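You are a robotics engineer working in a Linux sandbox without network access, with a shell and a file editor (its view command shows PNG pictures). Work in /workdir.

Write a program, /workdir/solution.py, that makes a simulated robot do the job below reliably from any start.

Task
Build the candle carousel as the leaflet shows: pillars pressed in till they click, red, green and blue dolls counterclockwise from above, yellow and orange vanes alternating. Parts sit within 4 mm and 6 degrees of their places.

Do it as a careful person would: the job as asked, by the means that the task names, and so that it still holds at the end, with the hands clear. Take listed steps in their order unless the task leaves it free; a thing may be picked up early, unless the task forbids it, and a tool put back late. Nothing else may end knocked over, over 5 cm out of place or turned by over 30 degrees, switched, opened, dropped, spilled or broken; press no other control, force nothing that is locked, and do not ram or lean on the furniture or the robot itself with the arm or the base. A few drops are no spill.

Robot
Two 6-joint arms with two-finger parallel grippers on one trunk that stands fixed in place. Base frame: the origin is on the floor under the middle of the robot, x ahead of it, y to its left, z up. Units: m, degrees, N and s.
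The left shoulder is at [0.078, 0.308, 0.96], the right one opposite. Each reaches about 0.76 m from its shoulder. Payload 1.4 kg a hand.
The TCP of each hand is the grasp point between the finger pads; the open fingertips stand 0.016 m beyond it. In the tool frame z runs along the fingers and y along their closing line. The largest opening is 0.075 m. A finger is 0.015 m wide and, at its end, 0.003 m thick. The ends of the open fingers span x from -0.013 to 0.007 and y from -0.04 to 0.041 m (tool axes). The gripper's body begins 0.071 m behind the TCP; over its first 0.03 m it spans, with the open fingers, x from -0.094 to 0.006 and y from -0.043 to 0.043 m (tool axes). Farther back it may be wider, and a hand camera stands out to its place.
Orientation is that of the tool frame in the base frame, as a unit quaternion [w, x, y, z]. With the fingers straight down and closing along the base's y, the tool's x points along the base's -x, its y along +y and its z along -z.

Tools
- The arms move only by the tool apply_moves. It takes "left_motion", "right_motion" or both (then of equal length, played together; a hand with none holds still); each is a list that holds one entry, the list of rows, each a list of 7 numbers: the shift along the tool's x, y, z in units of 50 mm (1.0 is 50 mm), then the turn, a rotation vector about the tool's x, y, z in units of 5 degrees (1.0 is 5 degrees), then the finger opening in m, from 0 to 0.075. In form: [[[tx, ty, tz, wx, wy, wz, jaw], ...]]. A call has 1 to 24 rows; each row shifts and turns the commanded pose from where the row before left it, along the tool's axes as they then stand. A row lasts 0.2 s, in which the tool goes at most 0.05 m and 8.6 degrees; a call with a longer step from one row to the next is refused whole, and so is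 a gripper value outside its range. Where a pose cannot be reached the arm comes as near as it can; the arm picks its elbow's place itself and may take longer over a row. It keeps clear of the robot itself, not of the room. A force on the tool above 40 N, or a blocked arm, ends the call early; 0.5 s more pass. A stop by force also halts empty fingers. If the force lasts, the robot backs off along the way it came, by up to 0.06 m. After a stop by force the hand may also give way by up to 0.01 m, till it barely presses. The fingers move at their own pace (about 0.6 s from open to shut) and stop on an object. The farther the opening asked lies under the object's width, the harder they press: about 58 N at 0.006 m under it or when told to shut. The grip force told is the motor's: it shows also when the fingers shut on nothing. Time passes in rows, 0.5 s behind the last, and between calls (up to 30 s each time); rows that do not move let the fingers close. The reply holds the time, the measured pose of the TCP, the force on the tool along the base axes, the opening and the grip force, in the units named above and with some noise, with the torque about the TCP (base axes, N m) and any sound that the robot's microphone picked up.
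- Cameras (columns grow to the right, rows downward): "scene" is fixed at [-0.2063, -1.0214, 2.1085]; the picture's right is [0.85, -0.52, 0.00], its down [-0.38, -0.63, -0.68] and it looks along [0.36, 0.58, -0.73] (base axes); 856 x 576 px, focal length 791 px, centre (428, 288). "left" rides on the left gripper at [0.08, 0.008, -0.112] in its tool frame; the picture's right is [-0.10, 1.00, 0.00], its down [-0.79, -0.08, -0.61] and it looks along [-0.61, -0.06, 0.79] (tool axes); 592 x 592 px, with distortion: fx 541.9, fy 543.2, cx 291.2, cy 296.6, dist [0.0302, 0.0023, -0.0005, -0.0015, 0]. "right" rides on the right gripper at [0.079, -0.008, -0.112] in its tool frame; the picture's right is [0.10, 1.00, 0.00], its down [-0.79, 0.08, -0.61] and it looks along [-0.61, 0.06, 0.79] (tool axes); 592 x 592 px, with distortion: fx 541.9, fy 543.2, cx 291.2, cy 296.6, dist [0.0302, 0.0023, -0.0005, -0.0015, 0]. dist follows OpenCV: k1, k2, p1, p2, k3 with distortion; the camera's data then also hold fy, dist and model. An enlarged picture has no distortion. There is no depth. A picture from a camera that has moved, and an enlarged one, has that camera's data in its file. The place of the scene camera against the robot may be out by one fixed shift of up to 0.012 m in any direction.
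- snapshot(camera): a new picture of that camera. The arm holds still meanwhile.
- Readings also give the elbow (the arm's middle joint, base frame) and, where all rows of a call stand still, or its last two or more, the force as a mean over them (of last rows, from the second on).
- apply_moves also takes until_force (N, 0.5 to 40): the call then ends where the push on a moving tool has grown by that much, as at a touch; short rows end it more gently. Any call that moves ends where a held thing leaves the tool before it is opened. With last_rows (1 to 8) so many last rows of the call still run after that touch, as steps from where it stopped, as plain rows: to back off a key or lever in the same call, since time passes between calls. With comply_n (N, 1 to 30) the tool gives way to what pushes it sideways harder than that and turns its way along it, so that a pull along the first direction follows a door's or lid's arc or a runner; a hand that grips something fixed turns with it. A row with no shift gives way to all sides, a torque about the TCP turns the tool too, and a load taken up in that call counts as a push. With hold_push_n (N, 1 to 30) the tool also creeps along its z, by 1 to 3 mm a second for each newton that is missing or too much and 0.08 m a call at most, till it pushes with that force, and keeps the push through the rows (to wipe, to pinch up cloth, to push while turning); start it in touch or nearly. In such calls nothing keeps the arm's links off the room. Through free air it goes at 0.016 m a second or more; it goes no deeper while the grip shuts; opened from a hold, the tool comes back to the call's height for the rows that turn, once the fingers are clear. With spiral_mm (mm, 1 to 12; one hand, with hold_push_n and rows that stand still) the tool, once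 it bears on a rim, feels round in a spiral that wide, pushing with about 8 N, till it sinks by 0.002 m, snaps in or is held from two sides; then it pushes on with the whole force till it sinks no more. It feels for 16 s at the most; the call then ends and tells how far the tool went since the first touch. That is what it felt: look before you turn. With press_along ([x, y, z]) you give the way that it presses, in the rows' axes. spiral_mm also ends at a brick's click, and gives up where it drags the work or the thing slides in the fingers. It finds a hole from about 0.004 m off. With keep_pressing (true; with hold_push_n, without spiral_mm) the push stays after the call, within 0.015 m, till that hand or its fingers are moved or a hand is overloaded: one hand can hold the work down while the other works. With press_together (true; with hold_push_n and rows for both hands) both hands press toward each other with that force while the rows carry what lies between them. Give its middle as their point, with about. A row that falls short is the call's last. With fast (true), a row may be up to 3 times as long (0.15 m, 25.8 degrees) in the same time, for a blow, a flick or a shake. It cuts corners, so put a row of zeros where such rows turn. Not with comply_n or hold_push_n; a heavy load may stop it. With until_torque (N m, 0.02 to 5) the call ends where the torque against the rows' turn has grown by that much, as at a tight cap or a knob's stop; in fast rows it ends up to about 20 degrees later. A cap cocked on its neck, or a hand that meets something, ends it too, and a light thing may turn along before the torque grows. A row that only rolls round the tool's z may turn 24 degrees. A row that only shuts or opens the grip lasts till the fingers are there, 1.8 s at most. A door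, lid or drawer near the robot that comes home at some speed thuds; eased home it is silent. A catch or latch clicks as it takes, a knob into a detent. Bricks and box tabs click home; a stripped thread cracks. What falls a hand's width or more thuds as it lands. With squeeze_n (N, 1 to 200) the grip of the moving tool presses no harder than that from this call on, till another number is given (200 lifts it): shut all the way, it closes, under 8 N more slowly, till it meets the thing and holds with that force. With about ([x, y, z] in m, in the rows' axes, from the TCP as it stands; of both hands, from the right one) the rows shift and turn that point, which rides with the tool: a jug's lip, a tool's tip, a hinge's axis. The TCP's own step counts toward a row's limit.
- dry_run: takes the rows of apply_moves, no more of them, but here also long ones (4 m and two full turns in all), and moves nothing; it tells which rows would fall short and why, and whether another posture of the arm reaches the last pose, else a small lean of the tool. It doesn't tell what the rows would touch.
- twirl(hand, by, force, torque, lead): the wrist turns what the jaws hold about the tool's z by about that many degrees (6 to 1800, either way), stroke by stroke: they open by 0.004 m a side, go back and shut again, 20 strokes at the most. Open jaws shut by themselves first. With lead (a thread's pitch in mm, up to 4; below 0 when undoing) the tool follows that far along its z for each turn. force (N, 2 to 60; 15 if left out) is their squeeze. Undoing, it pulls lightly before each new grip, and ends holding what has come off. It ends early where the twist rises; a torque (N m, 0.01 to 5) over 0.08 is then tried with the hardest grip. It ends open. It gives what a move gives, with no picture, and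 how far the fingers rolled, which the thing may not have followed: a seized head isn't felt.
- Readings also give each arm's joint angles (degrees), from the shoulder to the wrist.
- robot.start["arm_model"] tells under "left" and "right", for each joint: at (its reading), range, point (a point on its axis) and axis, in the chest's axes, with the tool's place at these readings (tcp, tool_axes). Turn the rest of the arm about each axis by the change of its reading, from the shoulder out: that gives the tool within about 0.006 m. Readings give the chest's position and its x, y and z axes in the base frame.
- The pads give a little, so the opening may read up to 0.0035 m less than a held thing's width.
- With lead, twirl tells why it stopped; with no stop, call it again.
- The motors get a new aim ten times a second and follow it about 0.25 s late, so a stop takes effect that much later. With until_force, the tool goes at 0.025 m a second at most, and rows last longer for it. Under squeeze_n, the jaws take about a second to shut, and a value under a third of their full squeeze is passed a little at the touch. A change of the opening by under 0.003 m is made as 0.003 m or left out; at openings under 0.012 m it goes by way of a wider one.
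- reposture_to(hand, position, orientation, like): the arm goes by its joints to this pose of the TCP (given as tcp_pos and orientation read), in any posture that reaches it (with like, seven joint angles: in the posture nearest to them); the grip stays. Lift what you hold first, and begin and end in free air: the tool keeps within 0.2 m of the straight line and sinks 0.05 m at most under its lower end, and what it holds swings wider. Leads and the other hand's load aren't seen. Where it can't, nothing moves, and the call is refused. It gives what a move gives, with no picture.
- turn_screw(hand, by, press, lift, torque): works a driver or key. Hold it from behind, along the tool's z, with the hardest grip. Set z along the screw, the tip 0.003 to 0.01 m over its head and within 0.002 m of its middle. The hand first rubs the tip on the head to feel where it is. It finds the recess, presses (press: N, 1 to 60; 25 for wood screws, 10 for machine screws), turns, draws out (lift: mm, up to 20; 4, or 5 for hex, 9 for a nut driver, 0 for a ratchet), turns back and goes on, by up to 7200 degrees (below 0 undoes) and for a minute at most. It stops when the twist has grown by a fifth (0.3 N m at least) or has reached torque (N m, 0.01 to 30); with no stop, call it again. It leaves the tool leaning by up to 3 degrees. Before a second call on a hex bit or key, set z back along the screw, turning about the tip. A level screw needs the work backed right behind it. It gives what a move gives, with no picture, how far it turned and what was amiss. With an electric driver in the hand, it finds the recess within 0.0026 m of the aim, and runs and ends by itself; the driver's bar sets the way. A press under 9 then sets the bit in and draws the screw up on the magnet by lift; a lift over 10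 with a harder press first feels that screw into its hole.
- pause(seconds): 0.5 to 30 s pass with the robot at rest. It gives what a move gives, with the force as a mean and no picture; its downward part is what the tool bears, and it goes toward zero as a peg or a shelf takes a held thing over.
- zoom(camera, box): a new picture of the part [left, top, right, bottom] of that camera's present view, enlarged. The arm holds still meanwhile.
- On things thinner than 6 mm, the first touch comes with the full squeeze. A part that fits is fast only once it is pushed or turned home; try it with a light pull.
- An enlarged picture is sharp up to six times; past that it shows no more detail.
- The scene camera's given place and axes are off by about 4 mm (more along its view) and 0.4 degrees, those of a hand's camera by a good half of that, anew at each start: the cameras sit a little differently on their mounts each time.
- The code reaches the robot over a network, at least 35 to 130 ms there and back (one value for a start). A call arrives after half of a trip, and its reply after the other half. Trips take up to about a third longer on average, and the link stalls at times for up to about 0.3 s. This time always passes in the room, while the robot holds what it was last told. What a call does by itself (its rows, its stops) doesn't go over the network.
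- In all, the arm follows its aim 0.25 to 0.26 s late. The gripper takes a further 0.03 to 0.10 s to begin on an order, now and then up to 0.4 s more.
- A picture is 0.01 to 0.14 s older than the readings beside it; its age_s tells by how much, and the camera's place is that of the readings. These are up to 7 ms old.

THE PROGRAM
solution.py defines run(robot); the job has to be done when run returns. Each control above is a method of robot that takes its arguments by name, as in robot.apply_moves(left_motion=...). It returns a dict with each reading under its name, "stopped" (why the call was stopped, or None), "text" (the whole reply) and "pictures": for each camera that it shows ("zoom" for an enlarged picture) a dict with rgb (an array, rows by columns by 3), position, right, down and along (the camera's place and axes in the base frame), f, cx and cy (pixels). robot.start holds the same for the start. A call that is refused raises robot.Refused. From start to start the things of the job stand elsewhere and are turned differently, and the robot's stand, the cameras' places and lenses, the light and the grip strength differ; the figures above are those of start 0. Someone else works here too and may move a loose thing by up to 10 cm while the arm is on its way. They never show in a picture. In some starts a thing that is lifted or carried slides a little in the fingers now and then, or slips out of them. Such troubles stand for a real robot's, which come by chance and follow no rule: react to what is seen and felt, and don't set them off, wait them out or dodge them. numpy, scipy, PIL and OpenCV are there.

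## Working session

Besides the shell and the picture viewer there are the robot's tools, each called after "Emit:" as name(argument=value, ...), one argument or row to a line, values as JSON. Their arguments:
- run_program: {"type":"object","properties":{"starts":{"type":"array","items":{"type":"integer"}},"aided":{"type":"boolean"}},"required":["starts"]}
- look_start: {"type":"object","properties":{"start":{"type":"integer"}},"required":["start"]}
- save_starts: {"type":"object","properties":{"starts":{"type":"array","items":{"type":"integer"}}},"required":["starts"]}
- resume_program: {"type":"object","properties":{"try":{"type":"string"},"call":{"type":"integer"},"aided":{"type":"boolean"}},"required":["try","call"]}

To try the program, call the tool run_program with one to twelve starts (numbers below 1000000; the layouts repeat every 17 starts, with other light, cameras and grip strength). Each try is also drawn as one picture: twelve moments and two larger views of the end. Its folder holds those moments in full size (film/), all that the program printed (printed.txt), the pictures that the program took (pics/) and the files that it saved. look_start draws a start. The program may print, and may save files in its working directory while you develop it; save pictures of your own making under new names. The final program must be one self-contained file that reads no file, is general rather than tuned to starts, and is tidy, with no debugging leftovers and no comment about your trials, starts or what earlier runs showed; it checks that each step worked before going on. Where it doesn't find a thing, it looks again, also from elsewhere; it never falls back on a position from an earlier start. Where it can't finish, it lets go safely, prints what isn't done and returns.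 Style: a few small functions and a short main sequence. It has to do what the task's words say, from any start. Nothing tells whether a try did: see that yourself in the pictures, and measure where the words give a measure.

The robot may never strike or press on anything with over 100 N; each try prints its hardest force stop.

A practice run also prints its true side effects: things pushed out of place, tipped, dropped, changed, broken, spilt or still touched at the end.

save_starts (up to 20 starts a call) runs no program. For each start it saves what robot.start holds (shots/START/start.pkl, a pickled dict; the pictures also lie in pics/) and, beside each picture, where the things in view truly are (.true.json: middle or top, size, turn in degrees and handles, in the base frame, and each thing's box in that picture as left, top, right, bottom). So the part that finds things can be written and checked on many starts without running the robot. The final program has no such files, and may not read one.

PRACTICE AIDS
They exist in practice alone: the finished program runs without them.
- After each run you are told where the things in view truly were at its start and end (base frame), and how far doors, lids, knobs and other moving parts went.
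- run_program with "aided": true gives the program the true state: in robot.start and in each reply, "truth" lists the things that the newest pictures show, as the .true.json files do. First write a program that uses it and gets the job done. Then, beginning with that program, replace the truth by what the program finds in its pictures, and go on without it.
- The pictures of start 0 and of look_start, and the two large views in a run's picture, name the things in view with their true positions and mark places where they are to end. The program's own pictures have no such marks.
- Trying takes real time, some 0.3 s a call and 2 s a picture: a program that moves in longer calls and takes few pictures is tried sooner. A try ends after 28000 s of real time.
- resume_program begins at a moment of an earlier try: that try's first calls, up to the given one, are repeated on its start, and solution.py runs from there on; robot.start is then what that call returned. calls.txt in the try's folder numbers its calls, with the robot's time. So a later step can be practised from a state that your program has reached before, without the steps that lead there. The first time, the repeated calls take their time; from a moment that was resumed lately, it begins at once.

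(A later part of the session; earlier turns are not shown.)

```bash
cd /workdir; cat src/c_world.py
```

```text
# ---------------------------------------------------------------- what is known, and how well

class Node:
    """A frame that hangs on another one, with six error terms in the filter."""

    def __init__(self, world, parent=None, local=np.eye(4), spread=np.zeros(6)):
        self.world, self.terms = world, slice(6 * len(world.nodes), 6 * len(world.nodes) + 6)
        world.nodes.append(self)
        world.cov = np.pad(world.cov, (0, 6))
        self.hang(parent, local, spread)

    def hang(self, parent, local, spread):
        """Starts anew at this pose on the parent, forgetting what was known."""
        self.parent, self.local = parent, local
        self.world.cov[self.terms], self.world.cov[:, self.terms] = 0, 0
        self.loosen(spread)

    def loosen(self, spread):
        self.world.cov[self.terms, self.terms] += np.diag(np.square(spread))

    def correct(self, step):
        self.local = self.local @ pose(step[:3], step[3:])

    @property
    def frame(self):
        return self.local if self.parent is None else self.parent.frame @ self.local

    @property
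    def place(self):
        return self.frame[:3, 3]

    def twists(self, about):
        """How each error term of the filter shifts and turns this frame, seen at a point."""
        out = np.zeros((6, len(self.world.cov))) if self.parent is None else self.parent.twists(about)
        frame = self.frame
        axes = frame[:3, :3]
        out[:3, self.terms] = np.c_[axes, np.cross(axes.T, about - frame[:3, 3]).T]
        out[3:, self.terms] = np.c_[np.zeros((3, 3)), axes]
        return out

    def hangs_on(self, node):
        return self is node or (self.parent is not None and self.parent.hangs_on(node))


def spread(across, height=0.0, lean=0.0, yaw=0.0):
    """Six standard deviations, from millimetres and degrees."""
    return np.array([across * MM, across * MM, height * MM, lean * DEG, lean * DEG, yaw * DEG])


class Thing(Node):
    """A node with a shape. It counts in pictures and plans once it has been found; its drift is how much it may
    shift from one picture to the next."""

    def __init__(self, world, name, shape, *hanging):
        super().__init__(world, *hanging)
        self.name, self.shape, self.found, self.drift = name, shape, False, spread(0.5, 0.3, 0.4, 0.5)
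        world.things.append(self)

    def family(self):
        return [thing for thing in self.world.things if thing.hangs_on(self)]


class World:
    def __init__(self):
        self.nodes, self.things, self.cov = [], [], np.zeros((0, 0))

    def correct(self, step):
        for node in self.nodes:
            if step[node.terms].any():
                node.correct(step[node.terms])

    def save(self):
        return self.cov.copy(), [node.local for node in self.nodes]

    def restore(self, saved):
        self.cov = saved[0].copy()
        for node, local in zip(self.nodes, saved[1]):
            node.local = local


# ---------------------------------------------------------------- seeing

class View:
    """One picture, and the fitting of shapes to it."""

    def __init__(self, picture, camera):
        self.camera, self.world = camera, camera.world
        self.focal, self.centre = picture["f"], np.array([picture["cx"], picture["cy"]])
        rgb = np.ascontiguousarray(picture["rgb"], np.uint8)
        self.size = np.array(rgb.shape[1::-1])
        if "dist" in picture:
            lens, ideal = (np.array([[self.focal, 0, self.centre[0]], [0, fy, self.centre[1]], [0, 0, 1]])
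                           for fy in (picture.get("fy", self.focal), self.focal))
            maps = cv2.initUndistortRectifyMap(lens, np.array(picture["dist"], float), None, ideal,
                                               rgb.shape[1::-1], cv2.CV_32FC1)
            rgb = cv2.remap(rgb, *maps, cv2.INTER_CUBIC, borderMode=cv2.BORDER_REPLICATE)
        self.rgb = cv2.GaussianBlur(np.minimum(rgb * camera.gains, 1), (0, 0), 0.8)
        self.lab = cv2.cvtColor(self.rgb, cv2.COLOR_RGB2Lab) * np.float32([0.7, 1, 1])
        hue, saturation, value = cv2.split(cv2.cvtColor(self.rgb, cv2.COLOR_RGB2HSV))
        likeness = [np.exp(-0.5 * (wrap(hue - mean, 360) / width) ** 4) * np.clip((saturation - least) / 0.15 + 0.5, 0, 1)
                    for mean, width, least in filter(None, COLOURS.values())]
        likeness += [np.clip((0.22 - saturation) / 0.1, 0, 1) * np.clip(value / 0.2 - 2, 0, 1)] + [np.ones_like(hue)] * 2
        self.likeness, self.blurred = np.dstack([np.uint8(255 * layer) for layer in likeness]), {}

    def project(self, points, frame=None):
        seen = carry(inv(self.camera.frame) if frame is None else frame, points)
        return self.centre + self.focal * seen[..., :2] / np.maximum(seen[..., 2:], 0.01)

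    def hidden(self, points, pixels, things, owner=None):
        """Which of these points lie behind one of the things."""
        out, eye = np.zeros(len(points), bool), self.camera.frame
        for thing in things if len(points) else []:
            frame = thing.frame
            to_eye, to_thing = inv(eye) @ frame, inv(frame)
            margin = -0.2 * MM if thing is owner else 0.6 * MM
            for corners, planes in thing.shape.hulls:
                outline = self.project(corners, to_eye)
                near = np.flatnonzero(~out & (pixels > outline.min(0) - 4).all(1) & (pixels < outline.max(0) + 4).all(1))
                if len(near):
                    start = planes[:, :3] @ carry(to_thing, eye[:3, 3]) + planes[:, 3] - margin
                    slope = carry(to_thing, points[near]) @ planes[:, :3].T + planes[:, 3] - margin - start
                    cross = -start / np.where(slope == 0, 1e-12, slope)
                    enter, leave = np.where(slope < 0, cross, 0).max(1), np.where(slope >= 0, cross, 1).min(1)
                    out[near] = (enter < leave) & ((leave < 1) | (thing is not owner))
        return out

    def outline(self, thing):
        """Visible edge points of a thing: their places, outward normals in the picture, colours and weights."""
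        shape, frame = thing.shape, thing.frame
        to_eye = inv(self.camera.frame) @ frame
        sight = inv(to_eye)[:3, 3] - shape.points
        first, second = (sight * shape.first).sum(1) > 0, (sight * shape.second).sum(1) > 0
        border = np.where(shape.drawn, first, first != second)
        keep = np.flatnonzero(border | (shape.sharp & first & second))
        pixels = self.project(shape.points[keep], to_eye)
        tangents = self.project(shape.points[keep] + shape.steps[keep], to_eye) - pixels
        inside = ((pixels > 5) & (pixels < self.size - 6)).all(1) & (carry(to_eye, shape.points[keep])[:, 2] > 0.03)
        spaced = np.diff(np.cumsum(np.linalg.norm(tangents, axis=1) * inside) // 3, prepend=0) > 0
        keep, pixels, tangents = keep[spaced], pixels[spaced], tangents[spaced]
        outward = shape.second[keep] + shape.first[keep] * ~shape.drawn[keep, None]
        normals = unit(tangents[:, ::-1] * [1, -1])
        normals *= np.sign((normals * (self.project(shape.points[keep] + outward * MM, to_eye) - pixels)).sum(1))[:, None]
        points = carry(frame, shape.points[keep])
        shown = ~self.hidden(points, pixels, [other for other in self.world.things if other.found or other is thing], thing)
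        keep = keep[shown]
        weights = np.where(border[keep], 1, 0.4) * np.where(shape.colour[keep] == list(COLOURS).index("dull"), 0.3, 1)
        return points[shown], normals[shown], shape.colour[keep], weights

    def shows(self, things):
        """The share of these things that lies in the picture and is not behind the hand."""
        points = np.vstack([carry(thing.frame, thing.shape.skin[::7]) for thing in things])
        pixels = self.project(points)
        hand = [thing for thing in self.world.things if thing.parent is self.camera.parent and thing not in things]
        return (((pixels > 0) & (pixels < self.size)).all(1) & ~self.hidden(points, pixels, hand)).mean()

    def leverage(self, points, normals, about):
        """How far a twist about a point moves these edge points along their normals, in pixels."""
        eye = self.camera.frame
        seen = carry(inv(eye), points)
        push = np.c_[normals, -(normals * seen[:, :2]).sum(1) / seen[:, 2]] * self.focal / seen[:, 2:] @ eye[:3, :3].T
        return np.c_[push, np.cross(points - about, push)]

    def contrast(self, pixels, normals, colours, reach):
        """From 0 to 1: how much each place looks like an edge with the right colour inside it."""
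        if reach not in self.blurred:
            self.blurred[reach] = [cv2.GaussianBlur(image, (0, 0), reach / 2.5).reshape(self.size.prod(), -1)
                                   for image in (self.lab, self.likeness)]
        lab, likeness = self.blurred[reach]
        inner, outer = (np.clip(pixels + side * reach * normals + 0.5, 0, self.size - 1).astype(int) @ [1, self.size[0]]
                        for side in (-1, 1))
        step = lab.take(inner, 0) - lab.take(outer, 0)
        step = np.einsum("...i,...i", step, step)
        return step / (step + 60) * (0.1 + 0.9 / 255 * likeness[inner, colours])

    def search(self, edges, about, cov):
        """The twist, within this covariance, that lays the edges best on the picture: coarse to fine."""
        random = np.random.default_rng(0)
        pick = random.permutation(len(edges[0]))[:110]
        points, normals, colours, weights = (column[pick] for column in edges)
        values, vectors = np.linalg.eigh(cov)
        root = vectors * np.sqrt(np.maximum(values, 0))
        _, sigma, turn = np.linalg.svd(self.leverage(points, normals, about) @ root / len(points) ** 0.5, False)
        root, sigma = root @ turn.T, sigma + 1e-9
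        size = np.linalg.norm(self.project(points).std(0))
        reach = 1.5
        while np.maximum(1, 5 * sigma / reach).prod() > 1000 and reach < size / 5:
            reach *= 2
        tries = random.uniform(-2.8, 2.8, (int(np.clip(3 * np.maximum(1, 5 * sigma / reach).prod(), 200, 40000)), 6))
        tries[0] = 0
        eye = inv(self.camera.frame)
        while True:
            tries *= sigma > reach / 6
            scores = -0.003 * (tries ** 2).sum(1)
            for k in range(0, len(tries), 2000):
                twists = tries[k:k + 2000] @ root.T
                moved = (points - about) @ Rotation.from_rotvec(-twists[:, 3:]).as_matrix() + (about + twists[:, None, :3])
                scores[k:k + 2000] += self.contrast(self.project(moved, eye), normals, colours, reach) @ weights / weights.sum()
            best = tries[np.argsort(-scores)[:40]]
            if reach <= 1.5 and (len(tries) == 800 or sigma[0] < 2):
                return root @ best[0]
            tries = np.vstack([best, np.repeat(best, 19, 0) + random.normal(size=(760, 6)) * np.minimum(0.4 * reach / sigma, 0.8)])
            reach = max(1.5, reach / 2)

    def snap(self, pixels, normals, colours, reach):
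        """The offset along each normal to the nearest good edge in the picture, and that edge's strength."""
        offsets = np.arange(-reach - 1.5, reach + 1.6, 0.5)
        lines = pixels[:, None] + offsets[:, None] * normals[:, None]
        profile = sum(cv2.remap(self.lab, np.float32(lines + k * normals[:, None, ::-1] * [1, -1]), None, cv2.INTER_LINEAR,
                                borderMode=cv2.BORDER_REPLICATE) for k in (-1.5, 0, 1.5)) / 3
        slope = np.linalg.norm(profile[:, 4:] - profile[:, :-4], axis=2)
        left, middle, right = slope[:, :-2], slope[:, 1:-1], slope[:, 2:]
        peaks = np.where((middle >= left) & (middle > right), middle, 0)
        inner = np.clip(lines[:, 3:-3] - 2 * normals[:, None] + 0.5, 0, self.size - 1).astype(int)
        peaks *= 0.3 + 0.7 / 255 * self.likeness[inner[..., 1], inner[..., 0], colours[:, None]]
        at = np.arange(len(pixels)), (np.sqrt(peaks) * np.exp(-(offsets[3:-3] / reach) ** 2)).argmax(1)
        fine = 0.25 * (right - left)[at] / np.maximum((2 * middle - left - right)[at], 1e-6)
        return offsets[3:-3][at[1]] + np.clip(fine, -0.5, 0.5), peaks[at]

    def relative(self, thing, about):
        return thing.twists(about) - self.camera.twists(about)

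    def fit(self, thing, least=0.5, group=None, within=0.03):
        """Corrects the filter by the thing's outline. Gives the share of it that was seen (None if out of view)."""
        world, group = self.world, group or [thing]
        edges = [np.concatenate(column) for column in zip(*map(self.outline, group))]
        if edges[3].sum() < 14:
            return None
        before, about = world.save(), edges[0].mean(0)
        relative = self.relative(thing, about)
        cov = relative @ world.cov @ relative.T + np.diag(spread(0.1, 0.1, 0.1, 0.1) ** 2)
        gain = world.cov @ relative.T @ np.linalg.inv(cov)
        coarse = self.search(edges, about, np.linalg.inv(np.linalg.inv(cov) + np.diag([within ** -2] * 3 + [0] * 3)))
        world.correct(gain @ coarse)
        points, normals, colours, weights = (np.concatenate(column) for column in zip(*map(self.outline, group)))
        share, twist = 0.0, np.zeros(6)
        if weights.sum() >= 10:
            about = about + coarse[:3]
            pixels, lever = self.project(points), self.leverage(points, normals, about)
            for reach in (4, 3, 3, 2, 2, 2):
                offsets, strength = self.snap(pixels + normals * (lever @ twist)[:, None], normals, colours, reach)
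                trust = weights * strength ** 2 / (strength ** 2 + 9) / (1 + (2.5 * offsets / reach) ** 2) ** 2
                known = lever.T * trust @ lever
                twist = np.linalg.solve(known + np.linalg.inv(cov),
                                        lever.T * trust @ (offsets + lever @ twist) - np.linalg.solve(cov, coarse))
            match = self.contrast(pixels + normals * (lever @ twist)[:, None], normals, colours, 1.5)
            share = np.sqrt(match * np.exp(-(offsets / 1.3) ** 2)) * (strength > 0) @ weights / weights.sum()
        if share < least:
            world.restore(before)
            return share
        world.correct(gain @ twist)
        world.cov -= gain @ (cov - np.linalg.inv(known + np.linalg.inv(cov))) @ gain.T
        return share

    def spin(self, thing, period):
        """Turns a round thing so that its holes lie where the picture shows them."""
        shape, angles = thing.shape, np.radians(np.arange(-period / 2, period / 2))
        frames = np.array([inv(self.camera.frame) @ thing.frame @ pose(turn=UP * angle) for angle in angles])
        pixels, ahead = (self.project(points @ frames[:, :3, :3].transpose(0, 2, 1) + frames[:, None, :3, 3], np.eye(4))
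                         for points in (shape.points[shape.drawn], (shape.points + shape.second * MM)[shape.drawn]))
        inside = ((pixels > 0) & (pixels < self.size)).all(2)
        scores = (self.contrast(pixels, unit(ahead - pixels), shape.colour[shape.drawn], 3) - 0.15) * inside
        thing.correct(np.r_[np.zeros(5), angles[scores.sum(1).argmax()]])

    def blobs(self, colour, height, radius, least):
        """Places over the table where this colour fills a circle so much more than the ring round it, best first."""
        cell = max(radius / 7, 2.5)
        xs, ys = (np.arange(*span, cell * MM) for span in WORK_AREA)
        places = np.dstack([*np.meshgrid(xs, ys), np.full((len(ys), len(xs)), TABLE + height * MM)])
        plan = cv2.remap(np.float32(self.likeness[..., list(COLOURS).index(colour)]) / 255,
                         np.float32(self.project(places)), None, cv2.INTER_LINEAR)
        distance = np.hypot(*np.mgrid[-12:13, -12:13]) * cell / radius
        circle, around = distance < 1, (distance > 1.2) & (distance < 1.6)
        score = cv2.filter2D(plan, -1, circle / circle.sum() - around / around.sum(), borderType=cv2.BORDER_CONSTANT)
        score = cv2.GaussianBlur(score, (0, 0), 1)
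        peaks = (score == cv2.dilate(score, np.ones((15, 15)))) & (score > least)
        return places[peaks][np.argsort(-score[peaks])]
```

```bash
cd /workdir; cat src/d_arm.py
```

```text
# ---------------------------------------------------------------- the arms

JOINTS = [0, 1, 3, 4, 5, 6]
SLACK = np.array([0.2, 0.3, 0.3, 0.3, 0.25, 0.25]) * DEG
FRICTION = np.array([0.3, 1.7, 1.05, 1.35, 1.0, 0.8]) * DEG
STIFFNESS = np.array([80, 80, 80, 20, 10, 10])
ELBOW_LEAST = 24 * DEG
OPEN = 0.075


class Failed(Exception):
    """A step did not work."""


def tool_pose(point, heading, tilt):
    """The tool at a point, its fingers leaning from straight down toward the heading."""
    return pose(point, UP * heading) @ pose(turn=[0, np.pi - tilt, 0])


def shifted(frame, shift):
    return pose(shift) @ frame


class Chain:
    """Kinematics of one arm, for many postures at once."""

    def __init__(self, start, side):
        model, chest = start["arm_model"][side], np.array(start["chest position"])
        self.at, self.limits = np.radians(model["at"])[JOINTS], np.radians(model["range"])[JOINTS].T
        self.points, self.axes = np.array(model["point"])[JOINTS] + chest, unit(np.array(model["axis"])[JOINTS])
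        self.tool = pose(model["tcp"] + chest, rotvec(np.array(model["tool_axes"]).T))
        self.screws = np.zeros((6, 4, 4))
        self.screws[:, :3, :3] = np.cross(np.eye(3), self.axes[:, None])
        self.screws[:, :3, 3] = np.cross(self.points, self.axes)

    def forward(self, q):
        """The tool's pose and its Jacobian."""
        angles = (q - self.at)[..., None, None]
        links = np.eye(4) + np.sin(angles) * self.screws + (1 - np.cos(angles)) * (self.screws @ self.screws)
        for k in range(1, 6):
            links[..., k, :, :] = links[..., k - 1, :, :] @ links[..., k, :, :]
        frame = links[..., 5, :, :] @ self.tool
        axes = (links[..., :3, :3] @ self.axes[..., None])[..., 0]
        points = (links[..., :3, :3] @ self.points[..., None])[..., 0] + links[..., :3, 3]
        return frame, np.concatenate([np.cross(axes, frame[..., None, :3, 3] - points), axes], -1).swapaxes(-1, -2)

    def inverse(self, frames, near=None):
        """Joint angles for these poses, and whether each is reached."""
        q = np.broadcast_to(np.radians([0, 40, 80, 30, 90, 0]) if near is None else near, frames.shape[:-2] + (6,))
        for _ in range(30):
            now, jacobian = self.forward(q)
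            error = np.concatenate([frames[..., :3, 3] - now[..., :3, 3],
                                    rotvec(frames[..., :3, :3] @ now[..., :3, :3].swapaxes(-1, -2))], -1)
            if np.abs(error).max() < 1e-6:
                break
            turned_over = jacobian.swapaxes(-1, -2)
            step = np.linalg.solve(turned_over @ jacobian + 1e-5 * np.eye(6), turned_over @ error[..., None])[..., 0]
            q = np.clip(q + step / np.maximum(1, np.abs(step).max(-1, keepdims=True) / 0.4), *self.limits)
        return q, np.abs(error).max(-1) < 1e-4


class Offsets(Node):
    """Six joint errors."""

    def correct(self, step):
        self.local = self.local + step


class Arm(Offsets):
    """The true tool frame of one arm: the joint readings plus a lasting bias and a passing slack."""

    def __init__(self, world, robot, side):
        super().__init__(world, None, np.zeros(6), SLACK)
        self.bias = Offsets(world, None, np.zeros(6), np.array([1.2, 1.5, 1.5, 2, 2, 2]) * DEG)
        self.robot, self.side, self.chain = robot, side, Chain(robot.start, side)
        self.q, self.jaw, self.held, self.clicked = self.chain.at, OPEN, None, False
        self.lag = np.array([-FRICTION, FRICTION]) - np.array([0, 0.3, 0.1, 0, 0, 0]) * DEG
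        self.fingers = [Thing(world, "finger", finger_shape(side), self) for side in (-1, 1)]
        self.read(robot.start)
        self.aim, self.commanded = self.q, self.chain.forward(self.q)[0]
        picture = robot.start["pictures"][side]
        self.mount = inv(self.commanded) @ self.camera_pose(picture)
        self.camera = Node(world, self, self.mount, spread(2, 2.5, 0.2, 0.2))
        grey = picture["rgb"][-80:].mean((0, 1))  # the gripper's body fills the picture's lower edge
        self.camera.gains = np.float32(grey.min() / grey / 255)
        self.parts = self.fingers + [Thing(world, "palm", PALM, self),
                                     Thing(world, "camera", camera_shape(self.mount), self.camera, inv(self.mount))]
        for part in self.parts:
            part.found = True

    @property
    def true(self):
        return self.q + self.bias.local + self.local

    @property
    def frame(self):
        return self.chain.forward(self.true)[0]

    def twists(self, about):
        frame, jacobian = self.chain.forward(self.true)
        jacobian[:3] += np.cross(jacobian[3:].T, about - frame[:3, 3]).T
        out = np.zeros((6, len(self.world.cov)))
        out[:, self.terms] = out[:, self.bias.terms] = jacobian
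        return out

    @staticmethod
    def camera_pose(picture):
        return pose(picture["position"], rotvec(np.c_[picture["right"], picture["down"], picture["along"]]))

    def moved_to(self, q):
        """Takes new joint readings; the slack is the less known the farther the joints went."""
        travel = np.abs(q - self.q)
        keep = np.exp(-travel / (4 * DEG) - travel.max() / (30 * DEG))
        self.q, self.local = q, self.local * keep
        self.world.cov[self.terms] *= keep[:, None]
        self.world.cov[:, self.terms] *= keep
        self.loosen(SLACK * np.sqrt(1 - keep ** 2))
        self.bias.loosen(np.full(6, 0.04 * DEG * np.sqrt(travel.max())))

    def read(self, reply):
        q = np.radians(reply[self.side + "_joint angles"])[JOINTS]
        frame, jacobian = self.chain.forward(q)
        miss = reply[self.side + "_tcp_pos"] - frame[:3, 3]
        self.moved_to(q + jacobian[:3].T @ np.linalg.solve(jacobian[:3] @ jacobian[:3].T + 0.01 * np.eye(3), miss))
        self.gap = reply[self.side + "_finger_gap"]
        self.clicked = self.clicked or "click" in reply.get("text", "")
        for finger, side in zip(self.fingers, (-1, 1)):
            finger.local = pose([0, side * self.gap / 2, 0])

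    def view(self):
        picture = self.robot.snapshot(camera=self.side)["pictures"][self.side]
        self.moved_to(self.chain.inverse(self.camera_pose(picture) @ inv(self.mount), self.q)[0])
        return View(picture, self.camera)

    def send(self, aims, **options):
        """Gives the motors these joint aims, one a row. Tells whether the rows ran without a stop."""
        rows, last, before = [], self.commanded, self.aim
        for aim in np.clip(aims, self.chain.limits[0] + 0.5 * DEG, self.chain.limits[1] - 0.5 * DEG):
            whole = inv(last) @ self.chain.forward(aim)[0]
            count = int(1 + max(np.linalg.norm(whole[:3, 3]) / 0.044, np.linalg.norm(rotvec(whole[:3, :3])) / (7.5 * DEG)))
            for q in np.linspace(before, aim, count + 1)[1:]:
                frame = self.chain.forward(q)[0]
                step, last = inv(last) @ frame, frame
                rows.append((q, frame, [*(step[:3, 3] / 0.05).tolist(), *(rotvec(step[:3, :3]) / (5 * DEG)).tolist(), self.jaw]))
            before = aim
        for k in range(0, len(rows), 24):
            reply = self.robot.apply_moves(**{self.side + "_motion": [[row for _, _, row in rows[k:k + 24]]]}, **options)
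            self.aim, self.commanded, _ = rows[k:k + 24][-1]
            self.read(reply)
            if reply["stopped"]:
                self.aim, self.commanded = self.q, self.chain.forward(self.q)[0]
                return False
        return True

    def lead(self, steps):
        """How far the aim has to run ahead of joints that are to go these ways, against their friction."""
        return np.where(steps > 0.02 * DEG, self.lag[1], np.where(steps < -0.02 * DEG, self.lag[0], self.lag.mean(0)))

    def bear(self, force):
        """The extra aim with which the joints press straight down with this force."""
        return -force * self.chain.forward(self.q)[1][2] / STIFFNESS

    def follow(self, postures, force=None):
        """Goes through these true postures, one a row. With no force to press at the end, it learns the friction."""
        start = self.q
        qs = np.array(postures) - (self.true - self.q)
        steps = np.diff(qs, axis=0, prepend=[start])
        aims = qs + self.lead(steps)
        ending = [aims[-1] + self.bear(force or 0) * share for share in ((0.4, 0.8, 1, 1) if force else (1, 1))]
        if not self.send([start + 0.7 * self.lead(steps[0]), *aims, *ending]):
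            return False
        slid = (force is None) & ((self.q - np.r_[[start], qs][-4:][0]) * np.sign(steps[-1]) > 0.5 * DEG)
        surprise = np.where(slid & (np.abs(steps[-1]) > 0.02 * DEG), self.aim - self.q - self.lead(steps[-1]), 0).clip(-DEG, DEG)
        self.lag += surprise * np.where([steps[-1] < 0, steps[-1] > 0], 0.6, 0.2)
        return True

    def posture(self, frames):
        """True joint angles for true tool poses, and whether each can be reached with some room to spare."""
        q, reached = self.chain.inverse(frames)
        read = q - self.bias.local
        room = (read > self.chain.limits[0] + 4 * DEG) & (read < self.chain.limits[1] - 4 * DEG)
        return q, reached & room.all(-1) & (q[..., 2] > ELBOW_LEAST)

    def glide(self, *frames, step=0.005, force=None):
        """Goes straight through tool poses that lie close together."""
        postures, place = [self.true], self.place
        for frame in frames:
            goal, reached = self.chain.inverse(frame, postures[-1])
            if not reached:
                raise Failed("a pose is out of reach")
            length = max(np.linalg.norm(frame[:3, 3] - place), np.abs(goal - postures[-1]).max() * 0.1, 1e-6)
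            postures += list(np.linspace(postures[-1], goal, int(np.ceil(length / step)) + 1)[1:])
            place = frame[:3, 3]
        return self.follow(postures[1:], force)

    def turns_for(self, point, shift):
        """The turns of the shoulder and the two wrist bends that move a point on the tool by a small shift."""
        turns = np.zeros(6)
        turns[[1, 3, 4]] = np.linalg.solve(self.twists(point)[:3, self.terms][:, [1, 3, 4]], shift)
        return turns

    def nudge(self, turns):
        """Turns the wrist by less than it would slip from rest: it swings out and comes back to the new place."""
        turns = turns * (np.arange(6) > 2) * (np.abs(turns) > 0.06 * DEG)
        self.follow([self.true + turns + (turns != 0) * out * DEG for out in (-1.4, -1.4, -0.9, -0.45, 0)])

    def set_jaw(self, opening, **options):
        self.jaw = float(opening)
        self.send([self.q + self.lag.mean(0)] * 2, **options)


# ---------------------------------------------------------------- keeping clear

def obstacles(arm, but=()):
    return np.vstack([carry(thing.frame, thing.shape.skin) for thing in arm.world.things
                      if thing.found and not thing.hangs_on(arm) and thing not in but])


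def hand_shapes(arm, opening=None):
    """The shapes that ride on the tool, each with its pose there."""
    shapes = [(thing.shape, inv(arm.frame) @ thing.frame) for thing in arm.world.things
              if thing.hangs_on(arm) and thing not in arm.fingers]
    return shapes + [(finger.shape, finger.local if opening is None else pose([0, side * opening / 2, 0]))
                     for finger, side in zip(arm.fingers, (-1, 1))]


def clearance(arm, postures, points, shapes, far=0.05, floor=TABLE):
    """For each posture, the least distance of the hand, its load and the wrist from these points and the table."""
    out = np.full(len(postures), far)
    for group, qs in ((shapes, postures), ([(WRIST, np.eye(4))], postures * [1, 1, 1, 1, 1, 0])):
        hulls = [(carry(local, corners), planes @ inv(local)) for shape, local in group for corners, planes in shape.hulls]
        every = np.vstack([corners for corners, _ in hulls])
        bounds = [(corners.min(0), corners.max(0)) for corners, _ in hulls]
        for k, frame in enumerate(arm.chain.forward(qs)[0]):
            placed = carry(frame, every)
            out[k] = min(out[k], placed[:, 2].min() - floor)
            near = carry(inv(frame), inside(points, placed.min(0) - out[k], placed.max(0) + out[k]))
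            for (low, high), (_, planes) in zip(bounds, hulls):
                close = inside(near, low - max(out[k], 0), high + max(out[k], 0))
                if len(close):
                    out[k] = min(out[k], np.maximum(depth_outside(planes, close), np.maximum(low - close, close - high).max(1)).min())
    return out


def inside(points, low, high):
    for axis in (2, 1, 0):
        points = points[(points[:, axis] > low[axis]) & (points[:, axis] < high[axis])]
    return points


def leg(arm, start, end, points, shapes, least):
    """The rows of a straight move of the joints, the shorter the less room there is; None if it is blocked."""
    ends = arm.chain.forward(np.array([start, end]))[0][:, :3, 3]
    length = max(np.linalg.norm(ends[1] - ends[0]), 0.25 * np.abs(end - start).max(), 1e-4)
    done, rows = 0.0, []
    while done < 1:
        posture = start + done * (end - start)
        room = clearance(arm, posture[None], points, shapes)[0]
        if room < least(posture):
            return None
        done = min(1.0, done + np.clip(0.7 * room, 0.004, 0.035) / length)
        rows.append(start + done * (end - start))
    return rows


def route(arm, start, goal, points, shapes):
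    """Rows from one posture to another that keep clear of the points: out, across and in. None if there are none."""
    ends = arm.chain.forward(np.array([start, goal]))[0]
    room = np.minimum(clearance(arm, np.array([start, goal]), points, shapes), 0.008) - 1.5 * MM

    def least(posture):
        away = np.linalg.norm(ends[:, :3, 3] - arm.chain.forward(posture)[0][:3, 3], axis=1)
        return min(0.015, (room + 0.12 * np.maximum(away - 0.06, 0)).min())

    ways = []
    for end, posture in zip(ends, (start, goal)):
        back = unit(end[:3, 0] * [1, 1, 0])
        shifts = [UP * up + back * out for up in (0.04, 0.09, 0.15, 0.22) for out in (0, 0.4 * up, 0.8 * up)]
        vias, reached = arm.posture(np.array([shifted(end, shift) for shift in shifts + [back * 0.05, back * -0.03 + UP * 0.09]]))
        legs = [(via, leg(arm, posture, via, points, shapes, least)) for via in vias[reached]]
        ways.append([(posture, [])] + [(via, rows) for via, rows in legs if rows])
    best = None
    for (out, first), (back, last) in sorted(((a, b) for a in ways[0] for b in ways[1]), key=lambda p: len(p[0][1] + p[1][1])):
        if best and len(first + last) + np.abs(out - back).max() * 0.25 / 0.035 >= 0.85 * len(best):
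            continue
        middle = leg(arm, out, back, points, shapes, least)
        if middle:
            rows = first + middle + (last[-2::-1] + [goal] if last else [])
            best = min(best or rows, rows, key=len)
    return best


def travel(arm, frame, but=()):
    """Takes the tool to a pose along a free way."""
    goal, reached = arm.chain.inverse(frame)
    rows = reached and route(arm, arm.true, goal, obstacles(arm, but), hand_shapes(arm, None if arm.held else arm.jaw))
    if not rows:
        raise Failed("no free way for the %s arm" % arm.side)
    if not arm.follow(rows[:-1] + [(rows[-1] + ([arm.true] + rows)[-2]) / 2, rows[-1]]):
        raise Failed("the %s arm was stopped on its way" % arm.side)
```

```bash
cd /workdir; cat src/e_kit.py src/f_plan.py
```

```text
# ---------------------------------------------------------------- finding the parts

HAND = "finger", "palm", "camera"


class Loose(Thing):
    """A thing that stands on the table, and the patch of colour by which it is picked out."""

    def __init__(self, world, name, shape, patch, yaws=(0,), period=None, slip=8, ahead=0):
        super().__init__(world, name, shape)
        self.patch, self.yaws, self.period, self.slip, self.ahead = patch, yaws, period, slip, ahead
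        self.drift = spread(1, 0.05, 0.02, 0.5 * bool(period or len(yaws) > 1))


class Kit:
    """The robot's arms and all the parts."""

    def __init__(self, robot):
        world = self.world = World()
        self.arms = self.left, self.right = Arm(world, robot, "left"), Arm(world, robot, "right")
        turns = np.array([0, -20, 20, -40, 40, -60, 60, -80, 80])
        self.base = Loose(world, "base", BASE, ("wood", 20, 100, 0.55), [-90], 180, 25)
        self.holder = Loose(world, "holder", HOLDER, ("white", 34, 55, 0.55), turns - 90, slip=12)
        self.rack = Loose(world, "rack", RACK, ("vane", 35, 100, 0.18), turns[:5], slip=40, ahead=50)
        self.bridge = Loose(world, "bridge", BRIDGE, ("green", 15, 40, 0.3), turns - 90, slip=35)
        self.hub = Loose(world, "hub", HUB, ("wood", 16, 39, 0.55), period=60)
        self.dolls = [Loose(world, colour + " doll", doll_shape(colour), (colour, 26, 18, 0.35)) for colour in ("red", "green", "blue")]
        self.lights = [Loose(world, "tea light", LIGHT, ("white", 15, 18, 0.55), slip=4) for _ in range(4)]
        self.turntable = Thing(world, "turntable", TURNTABLE, self.holder, spot(0, 0, HOLDER_TOP), spread(0.3, 0.4, 0.4))
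        self.pillars = [Thing(world, "pillar", PILLAR, self.holder, spot(x, 0, HOLDER_TOP), spread(0.4, 0.4, 0.7)) for x in (150, 95)]
        self.vanes = [Thing(world, "vane", vane_shape("vane"), self.rack, spot(0, y, RACK_TOP) @ pose(turn=[0, DEG, 0]),
                            spread(0.4, 0.4, 1, 1)) for y in range(125, -126, -50)]

    def missing(self):
        return [thing for thing in self.world.things if isinstance(thing, Loose) and not thing.found]


def candidates(view, thing):
    """Places in a picture that have the thing's colour and that no other known thing accounts for."""
    places, eye = view.blobs(*thing.patch), view.camera.place
    ground = eye + (places - eye) * (TABLE + 2 * MM - eye[2]) / (places[:, 2:] - eye[2])
    others = [other for other in view.world.things if other.found and not other.hangs_on(thing)]
    return places[~view.hidden(ground, view.project(ground), others)]


def seek(view, thing, near=None):
    """Looks for a loose thing anywhere in a picture, or within a hand's width of a place."""
    world, family = view.world, thing.family()
    before, known, best = world.save(), thing.found, (0.62, None)
    places = [place for place in candidates(view, thing)
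              if near is None or np.linalg.norm((place - near)[:2]) < 0.13 + thing.ahead * MM]
    for member in family:
        member.found = True
    for yaw, place in ((yaw, place) for yaw in thing.yaws for place in places[:3]):
        world.restore(before)
        thing.hang(None, pose([*place[:2], TABLE], UP * yaw * DEG) @ spot(-thing.ahead, 0, 0),
                   spread(100, 0.1, 0.05, 5 * (len(thing.yaws) > 1)))
        if view.shows(family) < 0.5 or (view.fit(thing, 0.35, family, thing.slip * MM) or 0) < 0.35:
            continue
        if thing.period:
            view.spin(thing, thing.period)
        thing.loosen(3 * thing.drift)
        share = view.fit(thing, 0.35, family) or 0
        if share > best[0] and view.shows(family) > 0.65:
            best = share, world.save()
        if best[0] > 0.7:
            break
    world.restore(best[1] or before)
    for member in family:
        member.found = known or best[1] is not None
    return best[1] is not None


def track(view, wanted=()):
    """Fits the wanted things, and before them all others that the picture shows well. Gives the share seen of each."""
    things = [thing for thing in view.world.things if thing.found and thing.name not in HAND and thing not in wanted]
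    sizes = {thing: view.outline(thing)[3].sum() for thing in things}
    things = [thing for thing in sorted(things, key=sizes.get, reverse=True)
              if sizes[thing] > 100 or (sizes[thing] > 20 and view.shows([thing]) > 0.6)]
    return {thing: view.fit(thing, 0.55) for thing in things + list(wanted)}


def lookout(arm, x, y):
    """A tool pose high over this place, looking outward from the shoulder and as steeply down as the arm allows."""
    shoulder = arm.chain.points[0]
    frames = np.array([tool_pose([x, y, 1.01], np.arctan2(y - shoulder[1], x - shoulder[0]), tilt * DEG) for tilt in range(4, 50, 2)])
    return frames[arm.posture(frames)[1].argmax()]


def survey(kit):
    """Looks over the table from above until every part is found."""
    for arm in kit.arms:
        arm.glide(lookout(arm, *arm.place[:2]), step=0.03)
    for places in (((0.38, 0.12), (0.43, 0.32), (0.27, 0.36)), ((0.42, 0.2), (0.4, 0.48), (0.25, 0.22))):
        for arm, side in ((kit.left, 1), (kit.right, -1)):
            for x, y in places:
                travel(arm, lookout(arm, x, side * y))
                view = arm.view()
                view.fit(arm.fingers[0], 0.65, arm.fingers)
                track(view)
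                for thing in kit.missing():
                    seek(view, thing)
        if not kit.missing():
            return
    raise Failed("not found: " + ", ".join(thing.name for thing in kit.missing()))


# ---------------------------------------------------------------- choosing grasps

ROUND = [spot(0, 0, 0, yaw) for yaw in range(0, 360, 12)]
TILTS = np.arange(8, 53, 4) * DEG
BACK = spot(0, 0, -35)


class Grip:
    """How a kind of part is held: the fingertips' height over its origin, its width there, how much wider the jaws
    open, how deep it goes into its seat (all in mm), the squeeze (N), and the places and headings for the hand."""

    def __init__(self, tips, width, play, depth, squeeze, sites=ROUND):
        self.tips, self.width, self.opening, self.depth = tips * MM, width * MM, (width + play) * MM, depth * MM
        self.squeeze = squeeze
        upright = [tool_pose(UP * (tips + 6.1 * np.sin(tilt) + 6 * np.cos(tilt)) * MM, 0, tilt) @ spot(0, 0, -10) for tilt in TILTS]
        self.holds = np.array(sites)[:, None] @ np.array(upright)  # the tool's poses in the part's frame, by site and tilt


GRIPS = {"base": Grip(16, 8.2, 16, 0, 200, [spot(0, 0, 0, yaw) @ spot(0, side * 113.8, 0) for yaw in range(45, 360, 90) for side in (-1, 1)]),
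         "turntable": Grip(108, 9.2, 24, 14, 40), "doll": Grip(8, 26, 14, 5, 20), "pillar": Grip(78, 17, 20, 13, 200),
         "tea light": Grip(7, 38, 14, 5, 12), "bridge": Grip(3, 26, 22, 43, 40, [spot(0, 0, 0), spot(0, 0, 0, 180)]),
         "hub": Grip(21, 17.7, 22, 15, 30), "vane": Grip(6.5, 12.9, 9, 15, 25, [spot(2, 0, 0)])}


def grip_of(part):
    return next(grip for name, grip in GRIPS.items() if part.name.endswith(name))


def ease(arm, part, frame, holds=None):
    """How good each hold is for taking or leaving a part that stands at this frame: the room round the hand in mm,
    less a toll on awkward postures. Below 0 it is of no use."""
    grip = grip_of(part)
    tools = frame @ (grip.holds if holds is None else holds)
    flat = tools.reshape(-1, 4, 4)
    postures, reached = arm.posture(np.array([flat, shifted(flat, UP * (grip.depth + 0.008)), flat @ BACK]))
    points = obstacles(arm, [part])
    points = points[points[:, 2] > frame[2, 3] + grip.tips - 0.5 * MM]
    shapes = [shape for shape in hand_shapes(arm, grip.opening) if shape[0] is not part.shape]
    room = np.where(reached.all(0), 0.012, -1.0)
    for station in postures:
        left = room > 0
        room[left] = np.minimum(room[left], clearance(arm, station[left], points, shapes, 0.012, 0))
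    _, _, elbow, _, side, roll = np.degrees(postures[0]).T
    toll = ((side - 90) / 50) ** 2 + (roll / 80) ** 2 + (np.maximum(70 - elbow, 0) / 30) ** 2 + (lean_of(flat) / DEG / 60 - 3) ** 2
    return np.where(room > 2 * MM, room / MM / (1 + toll / 3), -1).reshape(tools.shape[:-2])


def best_of(scores):
    """The index of the best score; None if all are of no use."""
    return np.unravel_index(scores.argmax(), scores.shape) if scores.max() > 0 else None


def joint_ease(taking, leaving):
    """The ease of each hold at the start, given that its tilt must also serve at the goal."""
    goal = leaving.max(0)
    return np.minimum(taking, goal) + 0.2 * np.where((taking > 0) & (goal > 0), np.maximum(taking, goal), 0)
```

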